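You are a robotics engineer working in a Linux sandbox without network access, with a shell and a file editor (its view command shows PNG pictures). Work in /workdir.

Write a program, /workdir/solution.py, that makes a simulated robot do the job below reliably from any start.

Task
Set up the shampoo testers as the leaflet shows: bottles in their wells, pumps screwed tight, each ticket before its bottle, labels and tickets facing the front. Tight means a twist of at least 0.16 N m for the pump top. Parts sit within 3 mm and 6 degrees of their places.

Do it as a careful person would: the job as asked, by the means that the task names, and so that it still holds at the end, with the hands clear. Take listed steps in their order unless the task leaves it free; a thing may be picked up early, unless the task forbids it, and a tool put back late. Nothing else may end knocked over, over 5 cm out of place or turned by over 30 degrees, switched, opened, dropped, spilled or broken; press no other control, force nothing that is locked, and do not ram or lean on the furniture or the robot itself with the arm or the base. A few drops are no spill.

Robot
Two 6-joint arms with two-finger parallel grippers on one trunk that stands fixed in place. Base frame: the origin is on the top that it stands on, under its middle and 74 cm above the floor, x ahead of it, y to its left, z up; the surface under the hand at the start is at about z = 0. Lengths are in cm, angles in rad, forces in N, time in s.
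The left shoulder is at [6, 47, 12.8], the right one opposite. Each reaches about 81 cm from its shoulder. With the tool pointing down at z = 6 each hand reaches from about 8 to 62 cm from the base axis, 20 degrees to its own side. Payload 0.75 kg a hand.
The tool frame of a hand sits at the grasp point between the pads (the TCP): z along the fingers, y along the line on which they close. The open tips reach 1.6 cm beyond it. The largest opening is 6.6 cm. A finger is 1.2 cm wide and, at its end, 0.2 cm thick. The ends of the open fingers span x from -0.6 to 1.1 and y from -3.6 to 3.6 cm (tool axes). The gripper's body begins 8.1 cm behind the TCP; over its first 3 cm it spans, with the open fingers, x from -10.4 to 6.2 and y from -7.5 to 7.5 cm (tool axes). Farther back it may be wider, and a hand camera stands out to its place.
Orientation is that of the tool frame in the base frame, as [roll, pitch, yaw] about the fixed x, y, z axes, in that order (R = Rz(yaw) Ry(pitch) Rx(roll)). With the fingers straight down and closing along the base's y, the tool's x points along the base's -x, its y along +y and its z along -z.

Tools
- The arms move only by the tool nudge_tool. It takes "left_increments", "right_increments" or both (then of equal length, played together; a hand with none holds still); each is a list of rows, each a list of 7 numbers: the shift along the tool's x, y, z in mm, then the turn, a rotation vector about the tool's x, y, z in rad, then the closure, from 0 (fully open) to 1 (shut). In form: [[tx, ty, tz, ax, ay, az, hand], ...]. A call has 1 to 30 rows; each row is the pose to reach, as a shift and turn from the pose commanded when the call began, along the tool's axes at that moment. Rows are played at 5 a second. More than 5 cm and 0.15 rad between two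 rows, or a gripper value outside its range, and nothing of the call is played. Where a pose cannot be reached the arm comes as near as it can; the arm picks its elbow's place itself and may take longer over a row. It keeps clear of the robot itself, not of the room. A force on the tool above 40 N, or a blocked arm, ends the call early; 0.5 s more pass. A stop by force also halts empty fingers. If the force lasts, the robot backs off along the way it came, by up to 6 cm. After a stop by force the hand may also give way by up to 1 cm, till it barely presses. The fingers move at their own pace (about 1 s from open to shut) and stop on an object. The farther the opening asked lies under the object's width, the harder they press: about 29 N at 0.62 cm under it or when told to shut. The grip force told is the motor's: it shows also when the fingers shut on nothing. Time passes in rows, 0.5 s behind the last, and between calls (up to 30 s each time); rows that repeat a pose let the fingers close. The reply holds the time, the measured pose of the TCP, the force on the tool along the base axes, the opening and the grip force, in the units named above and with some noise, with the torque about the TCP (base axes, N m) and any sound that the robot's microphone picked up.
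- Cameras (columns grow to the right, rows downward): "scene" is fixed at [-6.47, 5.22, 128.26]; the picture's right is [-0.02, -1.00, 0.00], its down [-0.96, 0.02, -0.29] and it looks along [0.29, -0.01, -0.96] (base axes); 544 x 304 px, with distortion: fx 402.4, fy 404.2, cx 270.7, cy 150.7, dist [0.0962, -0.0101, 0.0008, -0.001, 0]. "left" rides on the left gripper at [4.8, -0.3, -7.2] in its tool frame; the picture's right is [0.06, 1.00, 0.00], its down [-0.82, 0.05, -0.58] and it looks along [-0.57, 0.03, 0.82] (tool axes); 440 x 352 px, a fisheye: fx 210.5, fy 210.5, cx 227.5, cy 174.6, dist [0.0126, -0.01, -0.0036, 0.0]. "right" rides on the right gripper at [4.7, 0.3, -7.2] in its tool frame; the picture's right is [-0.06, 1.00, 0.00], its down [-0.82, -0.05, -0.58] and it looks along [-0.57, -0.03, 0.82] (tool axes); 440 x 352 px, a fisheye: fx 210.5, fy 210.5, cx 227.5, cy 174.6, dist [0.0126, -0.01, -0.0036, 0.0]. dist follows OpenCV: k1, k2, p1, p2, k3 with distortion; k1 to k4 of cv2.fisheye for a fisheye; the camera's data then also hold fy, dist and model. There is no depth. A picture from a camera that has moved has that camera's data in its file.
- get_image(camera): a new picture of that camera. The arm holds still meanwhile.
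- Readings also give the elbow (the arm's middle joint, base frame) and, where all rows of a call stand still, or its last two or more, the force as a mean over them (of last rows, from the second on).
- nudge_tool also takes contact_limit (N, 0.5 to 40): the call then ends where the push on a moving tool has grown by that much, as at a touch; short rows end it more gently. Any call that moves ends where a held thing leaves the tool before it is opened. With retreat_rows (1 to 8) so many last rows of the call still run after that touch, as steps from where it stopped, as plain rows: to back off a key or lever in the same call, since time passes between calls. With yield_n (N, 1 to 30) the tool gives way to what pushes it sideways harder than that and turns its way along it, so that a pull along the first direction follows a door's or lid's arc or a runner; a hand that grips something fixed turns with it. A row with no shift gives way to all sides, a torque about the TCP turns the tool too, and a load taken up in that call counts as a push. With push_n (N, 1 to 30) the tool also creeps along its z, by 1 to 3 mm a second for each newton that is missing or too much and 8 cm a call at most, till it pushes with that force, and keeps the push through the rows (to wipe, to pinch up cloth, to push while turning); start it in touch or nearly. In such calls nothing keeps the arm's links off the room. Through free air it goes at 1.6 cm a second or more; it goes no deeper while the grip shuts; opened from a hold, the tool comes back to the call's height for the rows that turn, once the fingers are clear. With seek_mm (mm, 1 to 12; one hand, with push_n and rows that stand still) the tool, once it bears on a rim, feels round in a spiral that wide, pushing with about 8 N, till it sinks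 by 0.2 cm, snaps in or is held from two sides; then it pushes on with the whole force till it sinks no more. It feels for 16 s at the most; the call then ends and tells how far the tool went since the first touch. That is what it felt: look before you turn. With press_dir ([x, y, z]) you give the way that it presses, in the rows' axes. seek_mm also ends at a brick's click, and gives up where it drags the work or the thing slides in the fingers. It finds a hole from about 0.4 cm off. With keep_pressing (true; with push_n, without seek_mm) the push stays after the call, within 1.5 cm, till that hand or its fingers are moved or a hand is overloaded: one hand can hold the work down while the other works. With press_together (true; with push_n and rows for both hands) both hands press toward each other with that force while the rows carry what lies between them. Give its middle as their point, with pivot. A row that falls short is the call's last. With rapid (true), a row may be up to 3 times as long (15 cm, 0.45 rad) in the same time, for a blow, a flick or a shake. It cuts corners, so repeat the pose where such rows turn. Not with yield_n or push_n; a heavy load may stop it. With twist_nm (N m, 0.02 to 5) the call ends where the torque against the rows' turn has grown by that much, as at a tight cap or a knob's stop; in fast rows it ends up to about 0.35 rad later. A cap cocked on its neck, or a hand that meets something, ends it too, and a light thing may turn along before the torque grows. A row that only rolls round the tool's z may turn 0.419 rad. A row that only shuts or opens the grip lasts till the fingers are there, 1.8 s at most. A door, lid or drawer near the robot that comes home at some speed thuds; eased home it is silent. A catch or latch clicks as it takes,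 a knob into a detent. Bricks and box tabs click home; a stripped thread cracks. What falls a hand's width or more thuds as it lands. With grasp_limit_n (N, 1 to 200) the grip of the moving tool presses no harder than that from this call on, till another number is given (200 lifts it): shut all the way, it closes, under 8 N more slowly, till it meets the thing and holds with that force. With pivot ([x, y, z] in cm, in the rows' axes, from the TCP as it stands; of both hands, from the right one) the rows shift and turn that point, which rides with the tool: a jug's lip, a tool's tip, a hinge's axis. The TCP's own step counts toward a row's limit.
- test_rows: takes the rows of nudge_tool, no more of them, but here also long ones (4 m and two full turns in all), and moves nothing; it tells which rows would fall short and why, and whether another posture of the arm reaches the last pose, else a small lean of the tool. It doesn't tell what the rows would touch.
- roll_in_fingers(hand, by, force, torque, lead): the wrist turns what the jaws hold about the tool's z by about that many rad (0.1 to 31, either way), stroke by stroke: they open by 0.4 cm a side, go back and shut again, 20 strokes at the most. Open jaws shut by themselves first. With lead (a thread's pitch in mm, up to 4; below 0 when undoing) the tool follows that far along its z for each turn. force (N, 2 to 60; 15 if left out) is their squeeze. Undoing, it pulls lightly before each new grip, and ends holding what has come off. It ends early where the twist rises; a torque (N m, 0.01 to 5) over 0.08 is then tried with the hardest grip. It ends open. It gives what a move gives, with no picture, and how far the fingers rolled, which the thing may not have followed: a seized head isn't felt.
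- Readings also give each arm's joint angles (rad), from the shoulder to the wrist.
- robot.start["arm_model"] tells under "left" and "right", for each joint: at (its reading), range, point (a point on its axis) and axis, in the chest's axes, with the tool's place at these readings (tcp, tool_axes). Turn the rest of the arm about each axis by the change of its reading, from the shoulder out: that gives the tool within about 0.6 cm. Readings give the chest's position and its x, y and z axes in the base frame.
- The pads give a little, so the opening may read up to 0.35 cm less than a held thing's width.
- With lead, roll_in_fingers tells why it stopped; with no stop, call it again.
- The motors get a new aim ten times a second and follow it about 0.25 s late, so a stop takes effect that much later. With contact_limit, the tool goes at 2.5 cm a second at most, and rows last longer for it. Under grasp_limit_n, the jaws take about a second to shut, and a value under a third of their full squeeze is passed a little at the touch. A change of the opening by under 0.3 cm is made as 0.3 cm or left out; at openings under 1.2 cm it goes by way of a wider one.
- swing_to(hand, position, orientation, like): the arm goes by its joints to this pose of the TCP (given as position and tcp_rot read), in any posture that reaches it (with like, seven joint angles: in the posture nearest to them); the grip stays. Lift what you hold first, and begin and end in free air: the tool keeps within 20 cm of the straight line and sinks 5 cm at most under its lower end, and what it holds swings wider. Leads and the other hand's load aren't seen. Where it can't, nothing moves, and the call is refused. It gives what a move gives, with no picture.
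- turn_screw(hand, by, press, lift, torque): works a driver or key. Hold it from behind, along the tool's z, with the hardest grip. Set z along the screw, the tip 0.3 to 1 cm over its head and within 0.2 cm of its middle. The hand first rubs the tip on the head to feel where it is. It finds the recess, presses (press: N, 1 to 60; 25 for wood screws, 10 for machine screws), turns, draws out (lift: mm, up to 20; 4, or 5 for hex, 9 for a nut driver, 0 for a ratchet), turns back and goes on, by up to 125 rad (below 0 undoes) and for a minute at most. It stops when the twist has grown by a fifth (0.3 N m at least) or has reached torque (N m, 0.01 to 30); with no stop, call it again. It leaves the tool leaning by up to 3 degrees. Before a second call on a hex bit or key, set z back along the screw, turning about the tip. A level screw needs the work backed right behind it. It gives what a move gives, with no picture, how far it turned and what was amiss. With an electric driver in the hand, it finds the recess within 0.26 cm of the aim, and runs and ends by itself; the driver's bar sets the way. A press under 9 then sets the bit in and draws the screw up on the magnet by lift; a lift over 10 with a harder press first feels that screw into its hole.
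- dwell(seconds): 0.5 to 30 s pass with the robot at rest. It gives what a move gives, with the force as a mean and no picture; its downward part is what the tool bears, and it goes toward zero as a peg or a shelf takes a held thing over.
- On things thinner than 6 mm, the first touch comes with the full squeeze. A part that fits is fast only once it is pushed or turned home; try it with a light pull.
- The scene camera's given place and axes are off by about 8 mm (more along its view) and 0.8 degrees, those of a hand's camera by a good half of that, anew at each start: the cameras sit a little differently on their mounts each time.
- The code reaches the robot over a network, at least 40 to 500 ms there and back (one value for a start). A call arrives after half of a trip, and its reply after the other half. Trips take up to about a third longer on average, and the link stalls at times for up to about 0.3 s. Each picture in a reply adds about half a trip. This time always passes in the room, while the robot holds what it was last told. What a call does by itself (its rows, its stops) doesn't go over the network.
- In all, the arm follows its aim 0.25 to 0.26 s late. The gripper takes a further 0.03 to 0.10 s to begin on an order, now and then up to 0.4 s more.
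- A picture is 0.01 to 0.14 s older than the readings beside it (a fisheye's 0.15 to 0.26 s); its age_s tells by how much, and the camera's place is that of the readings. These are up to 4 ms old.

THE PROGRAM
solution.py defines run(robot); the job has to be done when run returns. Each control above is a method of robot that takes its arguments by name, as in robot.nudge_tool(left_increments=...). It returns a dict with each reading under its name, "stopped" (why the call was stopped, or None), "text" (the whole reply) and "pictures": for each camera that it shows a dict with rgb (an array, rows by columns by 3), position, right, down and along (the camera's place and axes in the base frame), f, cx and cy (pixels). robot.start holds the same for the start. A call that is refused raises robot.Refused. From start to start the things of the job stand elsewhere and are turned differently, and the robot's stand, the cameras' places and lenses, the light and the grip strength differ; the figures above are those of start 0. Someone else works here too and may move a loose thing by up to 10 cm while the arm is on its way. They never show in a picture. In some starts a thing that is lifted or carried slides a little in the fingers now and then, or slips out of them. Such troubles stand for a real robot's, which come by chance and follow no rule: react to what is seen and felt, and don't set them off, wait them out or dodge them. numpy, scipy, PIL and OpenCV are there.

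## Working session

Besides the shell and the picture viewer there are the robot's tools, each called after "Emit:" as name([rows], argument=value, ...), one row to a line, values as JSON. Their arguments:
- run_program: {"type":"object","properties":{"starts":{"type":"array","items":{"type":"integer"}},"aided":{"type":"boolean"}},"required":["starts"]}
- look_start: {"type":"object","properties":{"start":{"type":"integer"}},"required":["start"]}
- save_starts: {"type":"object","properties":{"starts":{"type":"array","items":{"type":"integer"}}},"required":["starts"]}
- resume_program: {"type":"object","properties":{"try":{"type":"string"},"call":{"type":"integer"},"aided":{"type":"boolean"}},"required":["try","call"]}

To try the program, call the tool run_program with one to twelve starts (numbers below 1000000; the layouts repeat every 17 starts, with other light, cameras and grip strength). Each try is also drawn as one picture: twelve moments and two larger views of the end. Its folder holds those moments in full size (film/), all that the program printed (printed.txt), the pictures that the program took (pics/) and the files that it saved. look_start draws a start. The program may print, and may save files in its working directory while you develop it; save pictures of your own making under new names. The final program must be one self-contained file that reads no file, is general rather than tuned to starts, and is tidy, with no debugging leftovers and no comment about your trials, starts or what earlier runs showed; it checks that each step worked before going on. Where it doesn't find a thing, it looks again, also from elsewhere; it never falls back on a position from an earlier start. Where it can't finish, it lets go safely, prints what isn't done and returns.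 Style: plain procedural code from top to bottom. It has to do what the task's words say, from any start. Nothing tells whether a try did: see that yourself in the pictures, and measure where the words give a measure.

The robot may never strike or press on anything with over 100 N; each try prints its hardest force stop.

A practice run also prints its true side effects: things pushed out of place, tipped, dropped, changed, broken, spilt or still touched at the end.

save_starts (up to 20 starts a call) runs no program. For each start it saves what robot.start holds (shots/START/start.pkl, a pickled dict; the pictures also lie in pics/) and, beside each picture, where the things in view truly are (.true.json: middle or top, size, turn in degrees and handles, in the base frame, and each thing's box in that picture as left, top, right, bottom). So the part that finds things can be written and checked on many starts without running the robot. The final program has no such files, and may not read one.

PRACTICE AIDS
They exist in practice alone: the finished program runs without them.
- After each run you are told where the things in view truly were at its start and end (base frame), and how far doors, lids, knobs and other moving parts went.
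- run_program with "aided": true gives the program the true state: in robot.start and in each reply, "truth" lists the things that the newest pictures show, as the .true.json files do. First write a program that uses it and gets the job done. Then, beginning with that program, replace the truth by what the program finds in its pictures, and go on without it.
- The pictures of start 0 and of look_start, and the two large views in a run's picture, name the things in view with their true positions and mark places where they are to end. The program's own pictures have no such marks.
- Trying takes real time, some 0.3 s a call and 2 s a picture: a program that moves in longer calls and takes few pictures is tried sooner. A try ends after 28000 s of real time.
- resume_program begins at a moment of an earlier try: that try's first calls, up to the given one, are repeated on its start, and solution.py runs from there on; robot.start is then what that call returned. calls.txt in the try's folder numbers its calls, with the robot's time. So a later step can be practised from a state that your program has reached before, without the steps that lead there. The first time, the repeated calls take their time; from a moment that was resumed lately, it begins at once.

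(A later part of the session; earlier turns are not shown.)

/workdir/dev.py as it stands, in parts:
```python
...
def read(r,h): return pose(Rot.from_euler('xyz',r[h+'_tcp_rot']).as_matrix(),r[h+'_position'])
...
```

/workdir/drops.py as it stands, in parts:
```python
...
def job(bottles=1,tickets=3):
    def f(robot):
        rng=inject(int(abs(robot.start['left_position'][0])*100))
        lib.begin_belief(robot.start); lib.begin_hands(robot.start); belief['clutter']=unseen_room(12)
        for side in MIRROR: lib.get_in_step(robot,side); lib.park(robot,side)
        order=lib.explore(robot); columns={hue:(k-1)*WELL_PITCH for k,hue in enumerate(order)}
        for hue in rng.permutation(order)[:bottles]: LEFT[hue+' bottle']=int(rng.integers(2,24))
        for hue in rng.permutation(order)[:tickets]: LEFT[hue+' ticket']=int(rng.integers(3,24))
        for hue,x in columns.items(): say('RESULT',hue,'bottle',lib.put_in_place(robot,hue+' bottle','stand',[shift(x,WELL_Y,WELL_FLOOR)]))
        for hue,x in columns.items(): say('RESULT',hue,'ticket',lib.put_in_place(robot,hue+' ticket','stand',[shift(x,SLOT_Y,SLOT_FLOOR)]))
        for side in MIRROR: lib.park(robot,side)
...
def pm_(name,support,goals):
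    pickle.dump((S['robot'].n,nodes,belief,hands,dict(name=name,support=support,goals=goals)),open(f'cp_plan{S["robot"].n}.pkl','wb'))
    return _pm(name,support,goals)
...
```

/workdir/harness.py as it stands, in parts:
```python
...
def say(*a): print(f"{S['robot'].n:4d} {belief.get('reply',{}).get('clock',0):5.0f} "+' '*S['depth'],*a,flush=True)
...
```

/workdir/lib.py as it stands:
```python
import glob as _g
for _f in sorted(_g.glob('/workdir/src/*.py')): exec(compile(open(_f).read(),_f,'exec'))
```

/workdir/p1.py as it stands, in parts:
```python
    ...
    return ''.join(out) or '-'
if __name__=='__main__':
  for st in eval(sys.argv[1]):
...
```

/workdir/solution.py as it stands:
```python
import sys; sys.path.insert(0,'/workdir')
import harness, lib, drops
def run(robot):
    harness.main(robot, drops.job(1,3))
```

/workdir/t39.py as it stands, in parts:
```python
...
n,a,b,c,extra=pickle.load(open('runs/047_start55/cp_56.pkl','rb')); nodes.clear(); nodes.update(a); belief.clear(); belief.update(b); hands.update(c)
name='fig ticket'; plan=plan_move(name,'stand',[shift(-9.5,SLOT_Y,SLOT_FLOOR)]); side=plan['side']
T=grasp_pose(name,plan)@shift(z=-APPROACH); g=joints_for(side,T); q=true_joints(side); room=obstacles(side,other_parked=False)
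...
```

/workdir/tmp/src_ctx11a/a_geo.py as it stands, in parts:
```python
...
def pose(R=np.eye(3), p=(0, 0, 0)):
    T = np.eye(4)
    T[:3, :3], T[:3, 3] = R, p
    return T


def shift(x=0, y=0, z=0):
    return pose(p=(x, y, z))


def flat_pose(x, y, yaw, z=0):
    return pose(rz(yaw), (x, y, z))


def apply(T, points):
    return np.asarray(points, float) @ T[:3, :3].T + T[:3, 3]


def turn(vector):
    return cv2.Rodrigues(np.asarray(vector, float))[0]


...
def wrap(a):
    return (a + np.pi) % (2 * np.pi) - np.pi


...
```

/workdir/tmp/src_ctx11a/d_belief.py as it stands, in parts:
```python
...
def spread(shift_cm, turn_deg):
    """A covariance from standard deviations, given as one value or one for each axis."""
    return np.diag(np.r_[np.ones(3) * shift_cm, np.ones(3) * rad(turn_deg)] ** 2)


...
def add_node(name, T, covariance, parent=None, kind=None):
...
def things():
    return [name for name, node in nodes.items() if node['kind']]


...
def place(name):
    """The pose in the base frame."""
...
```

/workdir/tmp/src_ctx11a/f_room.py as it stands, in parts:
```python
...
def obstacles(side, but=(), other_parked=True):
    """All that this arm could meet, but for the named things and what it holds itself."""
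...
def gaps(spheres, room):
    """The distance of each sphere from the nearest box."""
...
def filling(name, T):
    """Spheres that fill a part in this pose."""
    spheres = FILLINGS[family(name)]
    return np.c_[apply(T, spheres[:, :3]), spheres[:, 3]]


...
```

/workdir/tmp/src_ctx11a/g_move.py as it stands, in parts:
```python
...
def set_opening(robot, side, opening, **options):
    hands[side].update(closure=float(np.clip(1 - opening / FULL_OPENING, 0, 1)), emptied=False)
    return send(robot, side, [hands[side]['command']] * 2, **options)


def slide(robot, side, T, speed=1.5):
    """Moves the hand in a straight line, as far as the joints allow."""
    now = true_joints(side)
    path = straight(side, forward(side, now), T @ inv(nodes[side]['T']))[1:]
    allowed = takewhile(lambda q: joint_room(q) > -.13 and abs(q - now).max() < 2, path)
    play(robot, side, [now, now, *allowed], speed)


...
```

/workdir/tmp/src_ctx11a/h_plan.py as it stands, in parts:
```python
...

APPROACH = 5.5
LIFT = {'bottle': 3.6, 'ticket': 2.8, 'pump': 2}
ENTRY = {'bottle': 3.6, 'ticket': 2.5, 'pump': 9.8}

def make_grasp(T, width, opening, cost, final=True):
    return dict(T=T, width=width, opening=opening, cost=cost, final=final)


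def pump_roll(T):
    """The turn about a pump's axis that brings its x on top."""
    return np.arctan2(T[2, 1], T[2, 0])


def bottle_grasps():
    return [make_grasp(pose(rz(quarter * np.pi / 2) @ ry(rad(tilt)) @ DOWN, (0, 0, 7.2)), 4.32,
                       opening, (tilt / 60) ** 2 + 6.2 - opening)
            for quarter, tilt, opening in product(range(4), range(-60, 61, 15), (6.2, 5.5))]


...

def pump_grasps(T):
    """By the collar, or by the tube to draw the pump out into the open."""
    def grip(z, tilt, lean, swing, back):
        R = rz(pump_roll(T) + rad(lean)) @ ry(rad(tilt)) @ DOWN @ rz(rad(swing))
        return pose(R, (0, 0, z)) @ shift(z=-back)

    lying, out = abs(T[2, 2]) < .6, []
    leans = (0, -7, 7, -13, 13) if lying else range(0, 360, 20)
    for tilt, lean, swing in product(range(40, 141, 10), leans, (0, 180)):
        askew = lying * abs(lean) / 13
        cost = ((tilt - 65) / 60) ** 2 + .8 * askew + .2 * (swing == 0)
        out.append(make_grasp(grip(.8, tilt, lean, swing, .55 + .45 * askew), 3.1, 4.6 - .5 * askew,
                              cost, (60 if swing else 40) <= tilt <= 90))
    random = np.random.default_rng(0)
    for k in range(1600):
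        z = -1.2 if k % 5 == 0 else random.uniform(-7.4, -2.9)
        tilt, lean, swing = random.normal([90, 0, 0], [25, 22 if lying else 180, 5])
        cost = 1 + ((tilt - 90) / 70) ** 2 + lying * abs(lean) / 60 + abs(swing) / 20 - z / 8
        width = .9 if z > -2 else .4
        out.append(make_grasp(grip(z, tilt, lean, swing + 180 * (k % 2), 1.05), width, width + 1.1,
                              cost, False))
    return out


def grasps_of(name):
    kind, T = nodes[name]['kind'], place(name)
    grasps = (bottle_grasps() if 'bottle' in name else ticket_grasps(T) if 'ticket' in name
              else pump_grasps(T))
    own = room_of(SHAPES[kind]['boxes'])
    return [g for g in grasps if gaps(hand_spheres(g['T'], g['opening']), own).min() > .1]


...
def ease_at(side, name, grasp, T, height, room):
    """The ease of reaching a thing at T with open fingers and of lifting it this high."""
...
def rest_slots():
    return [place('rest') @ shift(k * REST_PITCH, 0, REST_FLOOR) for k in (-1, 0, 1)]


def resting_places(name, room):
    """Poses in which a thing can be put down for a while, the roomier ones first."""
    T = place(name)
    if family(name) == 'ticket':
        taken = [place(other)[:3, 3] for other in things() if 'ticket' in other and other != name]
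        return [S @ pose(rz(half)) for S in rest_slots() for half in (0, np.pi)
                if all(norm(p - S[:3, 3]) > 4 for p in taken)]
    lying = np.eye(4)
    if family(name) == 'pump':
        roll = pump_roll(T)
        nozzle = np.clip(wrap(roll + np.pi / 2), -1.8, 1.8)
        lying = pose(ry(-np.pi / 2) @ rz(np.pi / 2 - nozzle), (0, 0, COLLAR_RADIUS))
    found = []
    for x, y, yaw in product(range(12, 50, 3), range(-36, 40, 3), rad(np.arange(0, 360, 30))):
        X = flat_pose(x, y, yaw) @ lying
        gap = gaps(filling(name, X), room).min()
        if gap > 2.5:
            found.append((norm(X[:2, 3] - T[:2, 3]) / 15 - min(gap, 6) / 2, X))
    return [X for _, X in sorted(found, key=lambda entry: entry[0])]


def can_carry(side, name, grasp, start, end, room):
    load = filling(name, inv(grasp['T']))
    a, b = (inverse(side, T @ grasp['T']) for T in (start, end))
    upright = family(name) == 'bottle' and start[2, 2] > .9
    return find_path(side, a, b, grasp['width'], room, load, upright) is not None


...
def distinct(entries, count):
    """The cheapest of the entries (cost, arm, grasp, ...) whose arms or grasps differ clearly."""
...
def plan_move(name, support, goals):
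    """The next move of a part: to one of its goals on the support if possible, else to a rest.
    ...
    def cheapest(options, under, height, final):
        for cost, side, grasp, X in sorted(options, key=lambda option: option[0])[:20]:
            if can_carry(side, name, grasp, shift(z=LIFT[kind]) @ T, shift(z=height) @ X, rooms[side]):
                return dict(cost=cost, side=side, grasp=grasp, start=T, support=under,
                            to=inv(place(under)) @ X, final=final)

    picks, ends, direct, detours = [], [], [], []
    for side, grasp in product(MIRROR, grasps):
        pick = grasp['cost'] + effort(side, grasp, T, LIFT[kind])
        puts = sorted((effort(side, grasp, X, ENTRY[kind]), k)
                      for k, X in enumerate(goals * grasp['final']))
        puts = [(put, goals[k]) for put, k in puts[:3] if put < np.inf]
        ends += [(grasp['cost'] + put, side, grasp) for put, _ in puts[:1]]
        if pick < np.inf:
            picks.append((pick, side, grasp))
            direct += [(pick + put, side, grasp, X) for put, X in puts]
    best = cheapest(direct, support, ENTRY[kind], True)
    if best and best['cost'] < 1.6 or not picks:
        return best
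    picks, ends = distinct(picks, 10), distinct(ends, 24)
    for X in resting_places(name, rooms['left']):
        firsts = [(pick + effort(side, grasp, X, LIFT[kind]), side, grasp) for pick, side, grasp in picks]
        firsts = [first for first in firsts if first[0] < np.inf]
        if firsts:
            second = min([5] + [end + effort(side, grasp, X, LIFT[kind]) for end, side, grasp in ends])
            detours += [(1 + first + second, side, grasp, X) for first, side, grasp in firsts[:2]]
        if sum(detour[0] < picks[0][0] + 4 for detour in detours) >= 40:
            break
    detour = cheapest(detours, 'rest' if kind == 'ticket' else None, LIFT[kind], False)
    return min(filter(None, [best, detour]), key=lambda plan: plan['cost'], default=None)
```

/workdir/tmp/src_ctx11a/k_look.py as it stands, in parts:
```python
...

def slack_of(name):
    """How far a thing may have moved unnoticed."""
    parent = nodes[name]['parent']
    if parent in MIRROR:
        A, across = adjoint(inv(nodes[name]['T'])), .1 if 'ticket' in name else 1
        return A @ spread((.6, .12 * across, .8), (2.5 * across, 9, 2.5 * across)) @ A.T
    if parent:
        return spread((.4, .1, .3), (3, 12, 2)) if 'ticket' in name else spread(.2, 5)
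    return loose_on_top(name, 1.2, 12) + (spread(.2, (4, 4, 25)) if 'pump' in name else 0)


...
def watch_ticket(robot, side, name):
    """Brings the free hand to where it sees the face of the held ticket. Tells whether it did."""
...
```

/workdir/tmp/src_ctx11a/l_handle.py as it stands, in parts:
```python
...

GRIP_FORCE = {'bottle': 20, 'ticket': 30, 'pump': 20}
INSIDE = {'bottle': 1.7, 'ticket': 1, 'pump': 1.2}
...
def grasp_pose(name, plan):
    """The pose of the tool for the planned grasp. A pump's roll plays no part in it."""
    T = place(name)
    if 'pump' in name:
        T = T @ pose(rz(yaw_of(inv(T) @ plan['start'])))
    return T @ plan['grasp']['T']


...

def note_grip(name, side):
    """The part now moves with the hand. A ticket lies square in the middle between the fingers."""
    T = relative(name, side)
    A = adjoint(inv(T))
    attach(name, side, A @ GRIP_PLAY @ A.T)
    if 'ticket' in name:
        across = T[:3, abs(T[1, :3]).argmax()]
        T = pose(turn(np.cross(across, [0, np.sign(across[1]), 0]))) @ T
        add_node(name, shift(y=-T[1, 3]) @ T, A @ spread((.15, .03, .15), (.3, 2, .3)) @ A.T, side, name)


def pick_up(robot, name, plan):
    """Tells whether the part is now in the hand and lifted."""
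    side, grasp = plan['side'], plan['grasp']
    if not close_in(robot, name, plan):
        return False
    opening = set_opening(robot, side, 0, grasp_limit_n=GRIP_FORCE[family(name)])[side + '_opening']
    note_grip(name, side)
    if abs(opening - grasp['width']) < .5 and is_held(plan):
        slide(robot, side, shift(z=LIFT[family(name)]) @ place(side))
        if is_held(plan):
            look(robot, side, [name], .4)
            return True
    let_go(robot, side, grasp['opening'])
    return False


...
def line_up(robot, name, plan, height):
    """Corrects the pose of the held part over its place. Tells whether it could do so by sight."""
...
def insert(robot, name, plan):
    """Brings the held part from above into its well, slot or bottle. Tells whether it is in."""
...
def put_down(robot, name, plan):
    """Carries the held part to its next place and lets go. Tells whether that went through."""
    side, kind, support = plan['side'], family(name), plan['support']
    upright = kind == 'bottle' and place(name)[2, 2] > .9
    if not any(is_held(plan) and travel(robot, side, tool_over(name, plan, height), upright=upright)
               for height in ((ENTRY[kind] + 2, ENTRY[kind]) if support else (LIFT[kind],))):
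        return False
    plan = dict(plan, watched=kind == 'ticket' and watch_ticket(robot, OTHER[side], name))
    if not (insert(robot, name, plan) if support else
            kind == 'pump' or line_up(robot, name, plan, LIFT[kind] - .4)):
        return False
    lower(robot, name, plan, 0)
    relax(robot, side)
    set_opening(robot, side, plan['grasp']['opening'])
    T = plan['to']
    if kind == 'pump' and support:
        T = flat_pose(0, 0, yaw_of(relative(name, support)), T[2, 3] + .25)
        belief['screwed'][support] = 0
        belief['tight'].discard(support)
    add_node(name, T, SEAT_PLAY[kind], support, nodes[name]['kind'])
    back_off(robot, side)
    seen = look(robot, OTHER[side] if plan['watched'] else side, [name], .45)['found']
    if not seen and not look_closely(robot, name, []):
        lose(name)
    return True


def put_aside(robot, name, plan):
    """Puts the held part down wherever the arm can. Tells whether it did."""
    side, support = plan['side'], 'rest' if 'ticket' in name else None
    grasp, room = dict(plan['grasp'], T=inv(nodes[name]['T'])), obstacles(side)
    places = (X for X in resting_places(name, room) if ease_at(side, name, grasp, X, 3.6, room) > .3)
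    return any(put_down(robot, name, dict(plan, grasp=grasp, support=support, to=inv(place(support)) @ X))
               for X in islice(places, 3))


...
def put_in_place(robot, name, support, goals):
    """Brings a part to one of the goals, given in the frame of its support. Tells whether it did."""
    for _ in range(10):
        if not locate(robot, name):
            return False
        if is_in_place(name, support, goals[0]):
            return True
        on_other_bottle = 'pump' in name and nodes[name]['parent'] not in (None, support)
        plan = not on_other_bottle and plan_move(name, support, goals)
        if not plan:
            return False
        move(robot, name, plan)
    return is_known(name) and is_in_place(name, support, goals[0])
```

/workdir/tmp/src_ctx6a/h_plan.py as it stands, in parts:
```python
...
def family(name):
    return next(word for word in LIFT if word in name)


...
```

```bash
cd /workdir && python - <<'E'
import re
p='src/h_plan.py'; s=open(p).read()
s=s.replace('''def make_grasp(T, width, opening, cost, final=True):
    return dict(T=T, width=width, opening=opening, cost=cost, final=final)


def pump_roll(T):
    """The turn about a pump's axis that brings its x on top."""
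''','''def make_grasp(T, width, opening, cost, final=True, by_edges=False):
    return dict(T=T, width=width, opening=opening, cost=cost, final=final, by_edges=by_edges)


def is_upright(T):
    return T[2, 2] > .9


def top_roll(T):
    """The turn about a lying part's axis that brings its x on top."""
''')
s=s.replace('pump_roll(','top_roll(')
a=s.index('def bottle_grasps'); b=s.index('def pump_grasps')
s=s[:a]+'''def bottle_grasps(T):
    """Near the shoulder; one that has fallen over is also taken across its body."""
    spots = [(tilt, 7.2) for tilt in range(-60, 61, 15)]
    if not is_upright(T):
        spots += [(way * tilt, z) for way, tilt, z in product((-1, 1), range(75, 136, 15), (2.5, 4.5, 6.5))]
    return [make_grasp(pose(rz(quarter * np.pi / 2) @ ry(rad(tilt)) @ DOWN, (0, 0, z)), 4.32, opening,
                       (min(abs(tilt), 60) / 60) ** 2 + 6.2 - opening, abs(tilt) <= 60)
            for quarter, (tilt, z), opening in product(range(4), spots, (6.2, 5.5))]


def ticket_grasps(T):
    """By the faces at the top edge; one that lies is also pinched by two edges, from just above."""
    out, up = [], np.sign(T[2, 1])
    for half, tilt, x in product((0, np.pi), (0, -12, 12, -25, 25, -40, 40), (0, -1.6, 1.6)):
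        G = pose(rz(half) @ ry(rad(tilt)) @ DOWN, (x, 0, TICKET_TOP - 1.1))
        out.append(make_grasp(G @ shift(z=-1.3), .3, 1.7, (tilt / 45) ** 2 + abs(x) / 4))
    pinches = product(range(4), rad([0, -22, 22, -35, 35, -48, 48]), (0, -1.2, 1.2))
    for quarter, tilt, x in () if is_upright(T) else pinches:
        face = pose(rx(-up * np.pi / 2) @ rz(quarter * np.pi / 2), (0, 0, TICKET_TOP / 2))
        G = face @ pose(ry(tilt) @ DOWN, (x, 0, HOVER - .15 + .55 * abs(np.sin(tilt)))) @ shift(z=-1.6)
        out.append(make_grasp(G, 6 if quarter % 2 else TICKET_TOP, FULL_OPENING, abs(tilt), by_edges=True))
    return out


'''+s[b:]
s=s.replace('''    grasps = (bottle_grasps() if 'bottle' in name else ticket_grasps(T) if 'ticket' in name
              else pump_grasps(T))
''','''    grasps = {'bottle': bottle_grasps, 'ticket': ticket_grasps, 'pump': pump_grasps}[family(name)](T)
''')
s=s.replace('APPROACH = 5.5\n','APPROACH, HOVER = 5.5, .6\n')
a=s.index('def resting_places'); b=s.index('def can_carry')
s=s[:a]+'''def free_slots(ticket):
    """The ticket's possible poses in the frame of the rest."""
    taken = [place(other)[:3, 3] for other in things() if 'ticket' in other and other != ticket]
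    return [inv(place('rest')) @ S @ pose(rz(half)) for S in rest_slots() for half in (0, np.pi)
            if all(norm(p - S[:3, 3]) > 4 for p in taken)]


def postures_on_top(name):
    """The ways in which a part can be put down on the top, given how it lies now."""
    T = place(name)
    if family(name) == 'pump':
        nozzle = np.clip(wrap(top_roll(T) + np.pi / 2), -1.8, 1.8)
        return [pose(ry(-np.pi / 2) @ rz(np.pi / 2 - nozzle), (0, 0, COLLAR_RADIUS))]
    if family(name) == 'ticket':
        return [pose(rx(np.sign(T[2, 1]) * np.pi / 2), (0, 0, .15))]
    roll = np.round(top_roll(T) / np.pi * 2) * np.pi / 2
    return [np.eye(4)] + [pose(ry(-np.pi / 2) @ rz(-roll), (0, 0, 2.21))] * (not is_upright(T))


def resting_places(name, room):
    """The support and the poses in which a part can be put down for a while, the roomier ones first."""
    T, found = place(name), []
    if family(name) == 'ticket' and is_upright(T):
        return 'rest', [place('rest') @ slot for slot in free_slots(name)]
    for posture, x, y, yaw in product(postures_on_top(name), range(12, 50, 3), range(-36, 40, 3),
                                      rad(np.arange(0, 360, 30))):
        X = flat_pose(x, y, yaw) @ posture
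        gap = gaps(filling(name, X), room).min()
        if gap > 2.5:
            found.append((norm(X[:2, 3] - T[:2, 3]) / 15 - min(gap, 6) / 2, X))
    return None, [X for _, X in sorted(found, key=lambda entry: entry[0])]


'''+s[b:]
s=s.replace("upright = family(name) == 'bottle' and start[2, 2] > .9","upright = family(name) == 'bottle' and is_upright(start)")
s=s.replace('''    for X in resting_places(name, rooms['left']):
''','''    under, places = resting_places(name, rooms['left'])
    for X in places:
''')
s=s.replace("cheapest(detours, 'rest' if kind == 'ticket' else None, LIFT[kind], False)","cheapest(detours, under, LIFT[kind], False)")
open(p,'w').write(s)

p='src/l_handle.py'; s=open(p).read()
s=s.replace("GRIP_FORCE = {'bottle': 20, 'ticket': 30, 'pump': 20}","GRIP_FORCE, PINCH_FORCE = {'bottle': 20, 'ticket': 30, 'pump': 20}, 12")
s=s.replace('''def note_grip(name, side):
    """The part now moves with the hand. A ticket lies square in the middle between the fingers."""
''','''def note_grip(name, side):
    """The part now moves with the hand. A flat one lies square in the middle between the fingers."""
''')
s=s.replace('''    if 'ticket' in name:
        across = T[:3, abs(T[1, :3]).argmax()]
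        T = pose(turn(np.cross(across, [0, np.sign(across[1]), 0]))) @ T
''','''    if is_held_by_faces(name):
        T = pose(turn(np.cross(T[:3, 1], [0, np.sign(T[1, 1]), 0]))) @ T
''')
s=s.replace('''    opening = set_opening(robot, side, 0, grasp_limit_n=GRIP_FORCE[family(name)])[side + '_opening']
''','''    if grasp['by_edges']:
        slide(robot, side, shift(z=-HOVER - .25) @ grasp_pose(name, plan), .4)
    force = PINCH_FORCE if grasp['by_edges'] else GRIP_FORCE[family(name)]
    opening = set_opening(robot, side, 0, grasp_limit_n=force)[side + '_opening']
''')
s=s.replace("upright = kind == 'bottle' and place(name)[2, 2] > .9","upright = kind == 'bottle' and is_upright(place(name))")
s=s.replace('''    plan = dict(plan, watched=kind == 'ticket' and watch_ticket(robot, OTHER[side], name))
    if not (insert(robot, name, plan) if support else
            kind == 'pump' or line_up(robot, name, plan, LIFT[kind] - .4)):
''','''    plan = dict(plan, watched=kind == 'ticket' and support and watch_ticket(robot, OTHER[side], name))
    if not (insert(robot, name, plan) if support else
            not is_upright(plan['to']) or line_up(robot, name, plan, LIFT[kind] - .4)):
''')
s=s.replace('''    side, support = plan['side'], 'rest' if 'ticket' in name else None
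    grasp, room = dict(plan['grasp'], T=inv(nodes[name]['T'])), obstacles(side)
    places = (X for X in resting_places(name, room) if ease_at(side, name, grasp, X, 3.6, room) > .3)
''','''    side = plan['side']
    grasp, room = dict(plan['grasp'], T=inv(nodes[name]['T'])), obstacles(side)
    support, places = resting_places(name, room)
    places = (X for X in places if ease_at(side, name, grasp, X, 3.6, room) > .3)
''')
s=s.replace('''        on_other_bottle = 'pump' in name and nodes[name]['parent'] not in (None, support)
        plan = not on_other_bottle and plan_move(name, support, goals)
        if not plan:
''','''        if 'ticket' in name and not is_upright(place(name)):
            plan = plan_move(name, 'rest', free_slots(name))
        else:
            on_other_bottle = 'pump' in name and nodes[name]['parent'] not in (None, support)
            plan = not on_other_bottle and plan_move(name, support, goals)
        if not plan:
''')
open(p,'w').write(s)

p='src/k_look.py'; s=open(p).read()
s=s.replace('''def slack_of(name):''','''def is_held_by_faces(name):
    return 'ticket' in name and abs(nodes[name]['T'][1, 1]) > .7


def slack_of(name):''')
s=s.replace(".1 if 'ticket' in name else 1",".1 if is_held_by_faces(name) else 1")
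open(p,'w').write(s)
E
grep -n "by_edges\|pump_roll\|resting_places" src/*.py | cut -c1-120
cat > p3.py <<'E'
import sys,pickle,glob,time
sys.path.insert(0,'/workdir')
import lib
from lib import *
np.set_printoptions(precision=2,suppress=True,linewidth=180)
CASES=[('125',316,'fig ticket'),('125',528,'almond ticket'),('126',319,'almond ticket'),('127',463,'almond ticket'),('128',316,'olive ticket'),('128',360,'almond ticket'),('129',306,'olive ticket'),('130',342,'almond ticket'),('126',166,'olive bottle'),('129',173,'olive bottle')]
def load(s,n,run='057'):
    n,a,b,c,extra=pickle.load(open(f'runs/{run}_start{s}/cp_plan{n}.pkl','rb')); nodes.clear(); nodes.update(a); belief.clear(); belief.update(b); hands.clear(); hands.update(c); return extra
def chain(name):
    x=(list(HUES).index(name.split()[0])-1)*9.5; goals=[shift(x,SLOT_Y,SLOT_FLOOR) if 'ticket' in name else shift(x,WELL_Y,WELL_FLOOR)]; out=[]
    for _ in range(5):
        t=time.time()
        plan=plan_move(name,'rest',free_slots(name)) if 'ticket' in name and not is_upright(place(name)) else plan_move(name,'stand',goals)
        if not plan: return out+['NONE']
        G=plan['start']@plan['grasp']['T']; X=place(plan['support'])@plan['to']
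        out.append(f"{plan['side'][0]} t{np.degrees(np.arccos(-G[2,2])):.0f} w{plan['grasp']['width']} c{plan['cost']:.1f}->{plan['support'] or X[:2,3]}{'^'*int(is_upright(X))} {time.time()-t:.0f}s")
        add_node(name,plan['to'],spread(.1,1),plan['support'],name)
        if plan['support']=='stand': break
    return out
if __name__=='__main__':
  for s,n,name in CASES:
    load(s,n); T=place(name); print(s,name,T[:3,3],T[:3,2],T[2,1].round(1),chain(name),flush=True)
E
python p3.py
```

```text
src/h_plan.py:12:def make_grasp(T, width, opening, cost, final=True, by_edges=False):
src/h_plan.py:13:    return dict(T=T, width=width, opening=opening, cost=cost, final=final, by_edges=by_edges)
src/h_plan.py:45:        out.append(make_grasp(G, 6 if quarter % 2 else TICKET_TOP, FULL_OPENING, abs(tilt), by_edges=Tr
src/h_plan.py:133:def resting_places(name, room):
src/h_plan.py:202:    under, places = resting_places(name, rooms['left'])
src/i_find.py:114:def by_edges(views, kind, poses, reach, count, step=CELL):
src/j_things.py:54:        guesses = by_edges(views, name, [flat_pose(60, 8, rad(yaw)) for yaw in range(-110, -69, 4)],
src/j_things.py:103:        guesses += by_edges(views, 'pump axis', [shift(*H[:2, 3], .4) @ T for T in turned(LYING_PUMP
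src/l_handle.py:79:    if grasp['by_edges']:
src/l_handle.py:81:    force = PINCH_FORCE if grasp['by_edges'] else GRIP_FORCE[family(name)]
src/l_handle.py:217:    support, places = resting_places(name, room)
125 fig ticket [27.09 -0.18  0.2 ] [-0.98  0.2   0.  ] -1.0 ['r t1 w6 c6.0->[ 24. -12.] 10s', 'r t0 w5.2 c6.0->[ 24. -12.] 14s', 'r t0 w5.2 c6.0->[ 24. -12.] 14s', 'r t0 w5.2 c6.0->[ 24. -12.] 13s', 'r t0 w5.2 c6.0->[ 24. -12.] 13s']
125 almond ticket [ 18.48 -18.79  -0.14] [-0.56  0.83  0.01] 1.0 ['r t1 w5.2 c6.0->[ 18. -18.] 13s', 'r t0 w5.2 c6.0->[ 18. -18.] 13s', 'r t0 w5.2 c6.0->[ 18. -18.] 13s', 'r t0 w5.2 c6.0->[ 18. -18.] 13s', 'r t0 w5.2 c6.0->[ 18. -18.] 13s']
126 almond ticket [16.93  6.77  1.16] [-0.93  0.36 -0.01] 0.9 ['r t2 w5.2 c6.4->[ 18. -18.] 7s', 'r t0 w5.2 c6.0->[ 18. -18.] 16s', 'r t0 w5.2 c6.0->[ 18. -18.] 16s', 'r t0 w5.2 c6.0->[ 18. -18.] 15s', 'r t0 w5.2 c6.0->[ 18. -18.] 15s']
127 almond ticket [ 10.97 -18.66  -0.19] [ 0.69 -0.72  0.03] 1.0 ['r t2 w6 c1.4->[ 12. -18.] 11s', 'l t22 w6 c0.4->rest^ 1s', 'l t0 w0.3 c0.0->stand^ 0s']
128 olive ticket [25.28 17.89  3.58] [ 1.   -0.02 -0.01] -1.0 ['l t23 w6 c1.8->rest^ 8s', 'l t0 w0.3 c0.0->stand^ 0s']
128 almond ticket [23.12 31.59  0.04] [-0.18 -0.98  0.03] 1.0 ['l t2 w5.2 c6.0->[27. 39.] 3s', 'l t0 w6 c6.0->[27. 39.] 3s', 'l t0 w6 c6.0->[27. 39.] 3s', 'l t0 w6 c6.0->[27. 39.] 3s', 'l t0 w6 c6.0->[27. 39.] 3s']
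129 olive ticket [24.68 22.66  0.18] [0.99 0.11 0.  ] -1.0 ['l t1 w6 c6.0->[12. 24.] 4s', 'l t22 w6 c0.6->rest^ 0s', 'l t0 w0.3 c0.0->stand^ 0s']
130 almond ticket [26.88 12.39  0.08] [-0.94  0.34 -0.01] 1.0 ['l t1 w6 c1.4->[12. 18.] 1s', 'l t22 w6 c0.4->rest^ 1s', 'l t0 w0.3 c0.0->stand^ 0s']
126 olive bottle [47.18 44.93  2.2 ] [-0.57  0.82 -0.01] -0.0 ['l t14 w4.32 c3.0->[48.  9.] 2s', 'r t30 w4.32 c1.0->stand^ 0s']
129 olive bottle [48.18 46.17  2.22] [ 0.37  0.93 -0.02] 0.0 ['l t14 w4.32 c7.0->[48. 39.] 3s', 'l t15 w4.32 c7.0->[48. 39.] 3s', 'l t15 w4.32 c7.0->[48. 39.] 3s', 'l t15 w4.32 c7.0->[48. 39.] 3s', 'l t15 w4.32 c7.0->[48. 39.] 3s']
```

```bash
cd /workdir && cat > p4.py <<'E'
from p3 import *
for s,n,name in CASES[:8]:
    load(s,n); T=place(name); G=[g for g in grasps_of(name) if g['by_edges']]; rooms={side:obstacles(side,[name]) for side in MIRROR}
    slots=[place('rest')@X for X in free_slots(name)]; x=(list(HUES).index(name.split()[0])-1)*9.5; goal=place('stand')@shift(x,SLOT_Y,SLOT_FLOOR)
    def tag(g): return (round(np.degrees(np.arcsin(-g['T'][2,2]))), int(np.sign(g['T'][2,0])), round(apply(g['T'],[0,0,1.6])[2],1))
    ok=lambda Xs,h:sorted({(side[0],)+tag(g) for side in MIRROR for g in G if any(ease_at(side,name,g,X,h,rooms[side]) for X in Xs)})
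    print(s,name,len(G),'slots',len(slots),'rest',ok(slots,2.5),'stand',ok([goal],2.5))
    X=flat_pose(18,-18,0)@postures_on_top(name)[0]
    print('   open picks',sorted({t[1:3] for t in ok([flat_pose(18,-18,a)@postures_on_top(name)[0] for a in np.arange(0,6.2,.5)],2.8)}))
E
python p4.py
```

```text
125 fig ticket 84 slots 2 rest [('l', 48, -1, np.float64(2.6)), ('l', 48, -1, np.float64(3.8)), ('l', 48, 1, np.float64(2.6)), ('l', 48, 1, np.float64(3.8))] stand [('l', 22, -1, np.float64(3.8)), ('l', 35, -1, np.float64(2.6)), ('l', 35, -1, np.float64(3.8)), ('l', 35, 1, np.float64(3.8)), ('l', 48, -1, np.float64(2.6)), ('l', 48, -1, np.float64(3.8)), ('l', 48, 1, np.float64(2.6)), ('l', 48, 1, np.float64(3.8))]
   open picks [(-48, -1), (-35, -1), (-35, 1), (-22, -1), (-22, 1), (0, -1), (0, 1), (22, -1), (22, 1), (35, -1), (35, 1), (48, 1)]
125 almond ticket 84 slots 6 rest [('l', 22, -1, np.float64(3.8)), ('l', 35, -1, np.float64(2.6)), ('l', 35, -1, np.float64(3.8)), ('l', 48, -1, np.float64(2.6)), ('l', 48, -1, np.float64(3.8)), ('l', 48, 1, np.float64(2.6)), ('l', 48, 1, np.float64(3.8))] stand []
   open picks [(-48, -1), (-35, -1), (-35, 1), (-22, -1), (-22, 1), (0, -1), (0, 1), (22, -1), (22, 1), (35, -1), (35, 1), (48, 1)]
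126 almond ticket 84 slots 6 rest [('l', 22, -1, np.float64(3.8)), ('l', 35, -1, np.float64(2.6)), ('l', 35, -1, np.float64(3.8)), ('l', 48, -1, np.float64(2.6)), ('l', 48, -1, np.float64(3.8)), ('l', 48, 1, np.float64(2.6)), ('l', 48, 1, np.float64(3.8))] stand []
   open picks [(-48, -1), (-35, -1), (-35, 1), (-22, -1), (-22, 1), (0, -1), (0, 1), (22, -1), (22, 1), (35, -1), (35, 1), (48, 1)]
127 almond ticket 84 slots 6 rest [('l', 22, -1, np.float64(3.8)), ('l', 35, -1, np.float64(2.6)), ('l', 35, -1, np.float64(3.8)), ('l', 48, -1, np.float64(2.6)), ('l', 48, -1, np.float64(3.8)), ('l', 48, 1, np.float64(2.6)), ('l', 48, 1, np.float64(3.8)), ('r', 48, -1, np.float64(3.8))] stand []
   open picks [(-48, -1), (-35, -1), (-35, 1), (-22, -1), (-22, 1), (0, -1), (0, 1), (22, -1), (22, 1), (35, -1), (35, 1), (48, 1)]
128 olive ticket 84 slots 4 rest [('l', 22, -1, np.float64(3.8)), ('l', 35, -1, np.float64(2.6)), ('l', 35, -1, np.float64(3.8)), ('l', 48, -1, np.float64(2.6)), ('l', 48, -1, np.float64(3.8)), ('l', 48, 1, np.float64(2.6)), ('l', 48, 1, np.float64(3.8))] stand [('l', 22, -1, np.float64(3.8)), ('l', 35, -1, np.float64(2.6)), ('l', 35, -1, np.float64(3.8)), ('l', 48, -1, np.float64(2.6)), ('l', 48, -1, np.float64(3.8)), ('l', 48, 1, np.float64(2.6)), ('l', 48, 1, np.float64(3.8))]
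   open picks [(-48, -1), (-35, -1), (-35, 1), (-22, -1), (-22, 1), (0, -1), (0, 1), (22, -1), (22, 1), (35, -1), (35, 1), (48, 1)]
128 almond ticket 84 slots 6 rest [('l', 22, -1, np.float64(3.8)), ('l', 35, -1, np.float64(2.6)), ('l', 35, -1, np.float64(3.8)), ('l', 48, -1, np.float64(2.6)), ('l', 48, -1, np.float64(3.8)), ('l', 48, 1, np.float64(2.6)), ('l', 48, 1, np.float64(3.8))] stand []
   open picks [(-48, -1), (-35, -1), (-35, 1), (-22, -1), (-22, 1), (0, -1), (0, 1), (22, -1), (22, 1), (35, -1), (35, 1), (48, 1)]
129 olive ticket 84 slots 4 rest [('l', 22, -1, np.float64(3.8)), ('l', 35, -1, np.float64(2.6)), ('l', 35, -1, np.float64(3.8)), ('l', 48, -1, np.float64(2.6)), ('l', 48, -1, np.float64(3.8)), ('l', 48, 1, np.float64(2.6)), ('l', 48, 1, np.float64(3.8))] stand [('l', 22, -1, np.float64(2.6)), ('l', 22, -1, np.float64(3.8)), ('l', 35, -1, np.float64(2.6)), ('l', 35, -1, np.float64(3.8)), ('l', 48, -1, np.float64(2.6)), ('l', 48, -1, np.float64(3.8)), ('l', 48, 1, np.float64(2.6)), ('l', 48, 1, np.float64(3.8))]
   open picks [(-48, -1), (-35, -1), (-35, 1), (-22, -1), (-22, 1), (0, -1), (0, 1), (22, -1), (22, 1), (35, -1), (35, 1), (48, 1)]
130 almond ticket 84 slots 6 rest [('l', 22, -1, np.float64(3.8)), ('l', 35, -1, np.float64(2.6)), ('l', 35, -1, np.float64(3.8)), ('l', 48, -1, np.float64(2.6)), ('l', 48, -1, np.float64(3.8)), ('l', 48, 1, np.float64(2.6)), ('l', 48, 1, np.float64(3.8)), ('r', 48, -1, np.float64(2.6))] stand []
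   open picks [(-48, -1), (-35, -1), (-35, 1), (-22, -1), (-22, 1), (0, -1), (0, 1), (22, -1), (22, 1), (35, -1), (35, 1), (48, 1)]
```

```bash
cd /workdir && cat > p4.py <<'E'
from p3 import *
for s,n,name in [CASES[5],CASES[1],CASES[9]]:
    load(s,n); T=place(name); G=[g for g in grasps_of(name) if g['by_edges'] or 'bottle' in name]; rooms={side:obstacles(side,[name]) for side in MIRROR}
    x=(list(HUES).index(name.split()[0])-1)*9.5
    slots=[place('rest')@X for X in free_slots(name)] if 'ticket' in name else [place('stand')@shift(x,WELL_Y,WELL_FLOOR)]
    ends=[(side,g) for side in MIRROR for g in G if g['final'] and any(ease_at(side,name,g,X,2.5,rooms[side]) for X in slots)]
    _,P=resting_places(name,rooms['left']); good={}
    for X in P:
        v=max(ease_at(side,name,g,X,2.8,rooms[side]) for side,g in ends)
        if v: k=tuple(X[:2,3].round().astype(int).tolist())+('^',)*int(is_upright(X)); good[k]=good.get(k,0)+1
    print(s,name,len(ends),len(P),'places',len({tuple(X[:2,3].round()) for X in P}),'good',dict(list(good.items())[:30]))
    print('  clutter',[(b[0][:2,3],b[1][:2]) for b in belief['clutter']])
E
python p4.py
```

```text
128 almond ticket 7 1239 places 174 good {(39, 39): 5, (21, 33): 2, (42, 39): 5, (18, 30): 1, (21, 30): 2, (21, 36): 1, (42, 36): 2, (18, 36): 2, (36, 39): 2, (33, 39): 2, (30, 39): 2, (45, 39): 5, (27, 39): 2, (18, 33): 1, (18, 27): 1, (24, 39): 1, (21, 39): 2, (15, 30): 1, (39, 36): 1, (15, 36): 1, (36, 36): 1, (42, 33): 2, (48, 39): 3, (45, 36): 4, (45, 27): 2, (45, 24): 2, (45, 33): 2, (45, 30): 2, (45, 21): 2, (45, 18): 2}
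  clutter [(array([32.5 , 59.25]), array([8.5 , 6.75]))]
125 almond ticket 7 1285 places 180 good {(18, -18): 1, (18, -21): 3, (21, -18): 2, (21, -21): 2, (15, -18): 1, (15, -21): 1, (18, -24): 2, (24, -18): 2, (21, -24): 2, (24, -21): 2, (15, -24): 2, (12, -18): 1, (12, -21): 1, (24, -24): 2, (18, -27): 1, (12, -24): 1, (21, -27): 2, (15, -27): 1, (24, -27): 2, (24, -15): 1, (12, -27): 2, (18, -30): 1, (21, -15): 1, (15, -30): 1, (12, -30): 1, (12, -15): 2, (27, -27): 1, (15, -15): 2, (18, -15): 1, (27, -18): 2}
  clutter [(array([63.25, 64.5 ]), array([6.75, 1.5 ])), (array([38.75, 61.25]), array([2.25, 2.25])), (array([36.75, 50.  ]), array([8.25, 6.5 ]))]
129 olive bottle 40 2634 places 169 good {(48, 39, '^'): 4, (33, 39, '^'): 12, (36, 39, '^'): 12, (39, 39, '^'): 8, (27, 36, '^'): 12, (30, 12, '^'): 12, (30, 15, '^'): 12, (30, 36, '^'): 4, (27, 33, '^'): 8, (30, 18, '^'): 12, (21, 39, '^'): 12, (27, 30, '^'): 4, (30, 21, '^'): 12, (30, 9, '^'): 12, (27, 27, '^'): 4, (30, 24, '^'): 4, (12, 30, '^'): 12, (27, 24, '^'): 4, (12, 27, '^'): 12, (12, 24, '^'): 12, (12, 21, '^'): 12, (27, 21, '^'): 4, (12, 18, '^'): 12, (33, 9, '^'): 12, (12, -6, '^'): 12, (12, -9, '^'): 12, (24, -15, '^'): 8, (21, -15, '^'): 9, (15, -12, '^'): 12, (15, -3, '^'): 12}
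  clutter [(array([37.25, 60.  ]), array([8.75, 6.  ]))]
```

```bash
cd /workdir && python - <<'E'
p='src/h_plan.py'; s=open(p).read()
s=s.replace("second = min([5] + [end","second = min([8] + [end")
s=s.replace("(min(abs(tilt), 60) / 60) ** 2 + 6.2 - opening, abs(tilt) <= 60)","min(abs(tilt) / 60, 1.6) ** 2 + 6.2 - opening, abs(tilt) <= 60)")
s=s.replace("by_edges=False","pinch=False").replace("by_edges=by_edges","pinch=pinch").replace("by_edges=True","pinch=True")
open(p,'w').write(s)
p='src/l_handle.py'; s=open(p).read()
s=s.replace("grasp['by_edges']","grasp['pinch']")
open(p,'w').write(s)
E
sed -i "s/g\['by_edges'\]/g['pinch']/" p4.py; python p3.py
```

```text
125 fig ticket [27.09 -0.18  0.2 ] [-0.98  0.2   0.  ] -1.0 ['r t1 w6 c9.0->[ 24. -12.] 9s', 'r t0 w5.2 c9.0->[ 24. -12.] 12s', 'r t0 w5.2 c9.0->[ 24. -12.] 12s', 'r t0 w5.2 c9.0->[ 24. -12.] 12s', 'r t0 w5.2 c9.0->[ 24. -12.] 12s']
125 almond ticket [ 18.48 -18.79  -0.14] [-0.56  0.83  0.01] 1.0 ['r t1 w5.2 c9.0->[ 18. -18.] 13s', 'r t0 w5.2 c9.0->[ 18. -18.] 13s', 'r t0 w5.2 c9.0->[ 18. -18.] 13s', 'r t0 w5.2 c9.0->[ 18. -18.] 13s', 'r t0 w5.2 c9.0->[ 18. -18.] 13s']
126 almond ticket [16.93  6.77  1.16] [-0.93  0.36 -0.01] 0.9 ['r t2 w5.2 c9.4->[ 18. -18.] 7s', 'r t0 w5.2 c9.0->[ 18. -18.] 16s', 'r t0 w5.2 c9.0->[ 18. -18.] 16s', 'r t0 w5.2 c9.0->[ 18. -18.] 17s', 'r t0 w5.2 c9.0->[ 18. -18.] 16s']
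127 almond ticket [ 10.97 -18.66  -0.19] [ 0.69 -0.72  0.03] 1.0 ['r t2 w6 c1.4->[ 12. -18.] 12s', 'l t22 w6 c0.4->rest^ 1s', 'l t0 w0.3 c0.0->stand^ 0s']
128 olive ticket [25.28 17.89  3.58] [ 1.   -0.02 -0.01] -1.0 ['l t23 w6 c1.8->rest^ 9s', 'l t0 w0.3 c0.0->stand^ 0s']
128 almond ticket [23.12 31.59  0.04] [-0.18 -0.98  0.03] 1.0 ['l t2 w5.2 c9.0->[27. 39.] 3s', 'l t0 w6 c9.0->[27. 39.] 4s', 'l t0 w6 c9.0->[27. 39.] 4s', 'l t0 w6 c9.0->[27. 39.] 4s', 'l t0 w6 c9.0->[27. 39.] 4s']
129 olive ticket [24.68 22.66  0.18] [0.99 0.11 0.  ] -1.0 ['l t1 w6 c9.0->[12. 24.] 5s', 'l t22 w6 c0.6->rest^ 0s', 'l t0 w0.3 c0.0->stand^ 0s']
130 almond ticket [26.88 12.39  0.08] [-0.94  0.34 -0.01] 1.0 ['l t1 w6 c1.4->[12. 18.] 2s', 'l t22 w6 c0.4->rest^ 1s', 'l t0 w0.3 c0.0->stand^ 0s']
126 olive bottle [47.18 44.93  2.2 ] [-0.57  0.82 -0.01] -0.0 ['l t14 w4.32 c4.6->[48.  9.] 2s', 'r t30 w4.32 c1.0->stand^ 0s']
129 olive bottle [48.18 46.17  2.22] [ 0.37  0.93 -0.02] 0.0 ['l t14 w4.32 c11.6->[48. 39.] 4s', 'l t15 w4.32 c10.6->[48. 39.] 4s', 'l t15 w4.32 c10.6->[48. 39.] 4s', 'l t15 w4.32 c10.6->[48. 39.] 4s', 'l t15 w4.32 c10.6->[48. 39.] 4s']
```

```bash
cd /workdir && python - <<'E'
p='src/h_plan.py'; s=open(p).read()
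s=s.replace("picks, ends = distinct(picks, 10), distinct(ends, 24)","picks, ends = distinct(picks, 10), distinct(ends, 24 if kind == 'pump' else 90)")
open(p,'w').write(s)
E
python p3.py
```

```text
125 fig ticket [27.09 -0.18  0.2 ] [-0.98  0.2   0.  ] -1.0 ['r t1 w6 c2.6->[ 18. -18.] 4s', 'l t48 w6 c1.6->rest^ 2s', 'l t0 w0.3 c0.0->stand^ 0s']
125 almond ticket [ 18.48 -18.79  -0.14] [-0.56  0.83  0.01] 1.0 ['r t1 w5.2 c1.5->[ 15. -18.] 6s', 'l t22 w6 c0.5->rest^ 1s', 'l t0 w0.3 c0.0->stand^ 0s']
126 almond ticket [16.93  6.77  1.16] [-0.93  0.36 -0.01] 0.9 ['l t2 w5.2 c2.3->[12. 21.] 4s', 'l t35 w6 c0.7->rest^ 1s', 'l t0 w0.3 c0.0->stand^ 0s']
127 almond ticket [ 10.97 -18.66  -0.19] [ 0.69 -0.72  0.03] 1.0 ['r t2 w6 c1.4->[ 12. -18.] 16s', 'l t22 w6 c0.4->rest^ 1s', 'l t0 w0.3 c0.0->stand^ 0s']
128 olive ticket [25.28 17.89  3.58] [ 1.   -0.02 -0.01] -1.0 ['l t23 w6 c1.8->rest^ 13s', 'l t0 w0.3 c0.0->stand^ 0s']
128 almond ticket [23.12 31.59  0.04] [-0.18 -0.98  0.03] 1.0 ['l t2 w5.2 c1.6->[42. 39.] 2s', 'l t35 w6 c0.6->rest^ 1s', 'l t0 w0.3 c0.0->stand^ 0s']
129 olive ticket [24.68 22.66  0.18] [0.99 0.11 0.  ] -1.0 ['l t1 w6 c1.6->[12. 24.] 2s', 'l t22 w6 c0.6->rest^ 1s', 'l t0 w0.3 c0.0->stand^ 0s']
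130 almond ticket [26.88 12.39  0.08] [-0.94  0.34 -0.01] 1.0 ['l t1 w6 c1.4->[12. 18.] 2s', 'l t22 w6 c0.4->rest^ 1s', 'l t0 w0.3 c0.0->stand^ 0s']
126 olive bottle [47.18 44.93  2.2 ] [-0.57  0.82 -0.01] -0.0 ['l t14 w4.32 c4.6->[48.  9.] 2s', 'r t30 w4.32 c1.0->stand^ 0s']
129 olive bottle [48.18 46.17  2.22] [ 0.37  0.93 -0.02] 0.0 ['l t14 w4.32 c11.6->[48. 39.] 4s', 'l t15 w4.32 c10.6->[48. 39.] 4s', 'l t15 w4.32 c10.6->[48. 39.] 4s', 'l t15 w4.32 c10.6->[48. 39.] 4s', 'l t15 w4.32 c10.6->[48. 39.] 4s']
```

```bash
cd /workdir && python - <<'E'
p='src/h_plan.py'; s=open(p).read()
s=s.replace("        ends += [(grasp['cost'] + put, side, grasp) for put, _ in puts[:1]]\n","        ends += [(grasp['cost'] + min([5] + [put for put, _ in puts]), side, grasp)] * grasp['final']\n")
open(p,'w').write(s)
E
python - <<'E'
import sys; sys.path.insert(0,'/workdir')
from p3 import *
for s,n,name in CASES[-2:]+CASES[:1]:
    load(s,n); print(s,name,chain(name),flush=True)
E
```

```text
126 olive bottle ['l t14 w4.32 c4.6->[48.  9.] 3s', 'r t30 w4.32 c1.0->stand^ 0s']
129 olive bottle ['l t14 w4.32 c9.1->[48. 39.] 5s', 'l t45 w4.32 c1.6->[48. 39.]^ 3s', 'l t0 w4.32 c0.0->stand^ 0s']
125 fig ticket ['r t1 w6 c2.6->[ 18. -18.] 6s', 'l t48 w6 c1.6->rest^ 2s', 'l t0 w0.3 c0.0->stand^ 0s']
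```

```bash
cd /workdir && sed -i 's/rng.integers(2,24)/rng.integers(4,14)/; s/rng.integers(3,24)/rng.integers(3,10)/; s/cp_plan{S\["robot"\].n}.pkl/cp_plan{S["robot"].n}{name[0]}.pkl/' drops.py && cat >> drops.py <<'E'
_ng=lib.note_grip
def ng_(name,side):
    _ng(name,side); say('grip',name,'open',nodes[side+' arm']['opening'],'tipz',apply(place(side),[0,0,1.6])[2].round(2),'Fz',belief['reply'][side+'_force'][2])
lib.note_grip=ng_
E
sed -i 's/drops.job(1,3)/drops.job(1,2)/' solution.py; python -c "import solution"
```

```text
(no output)
```

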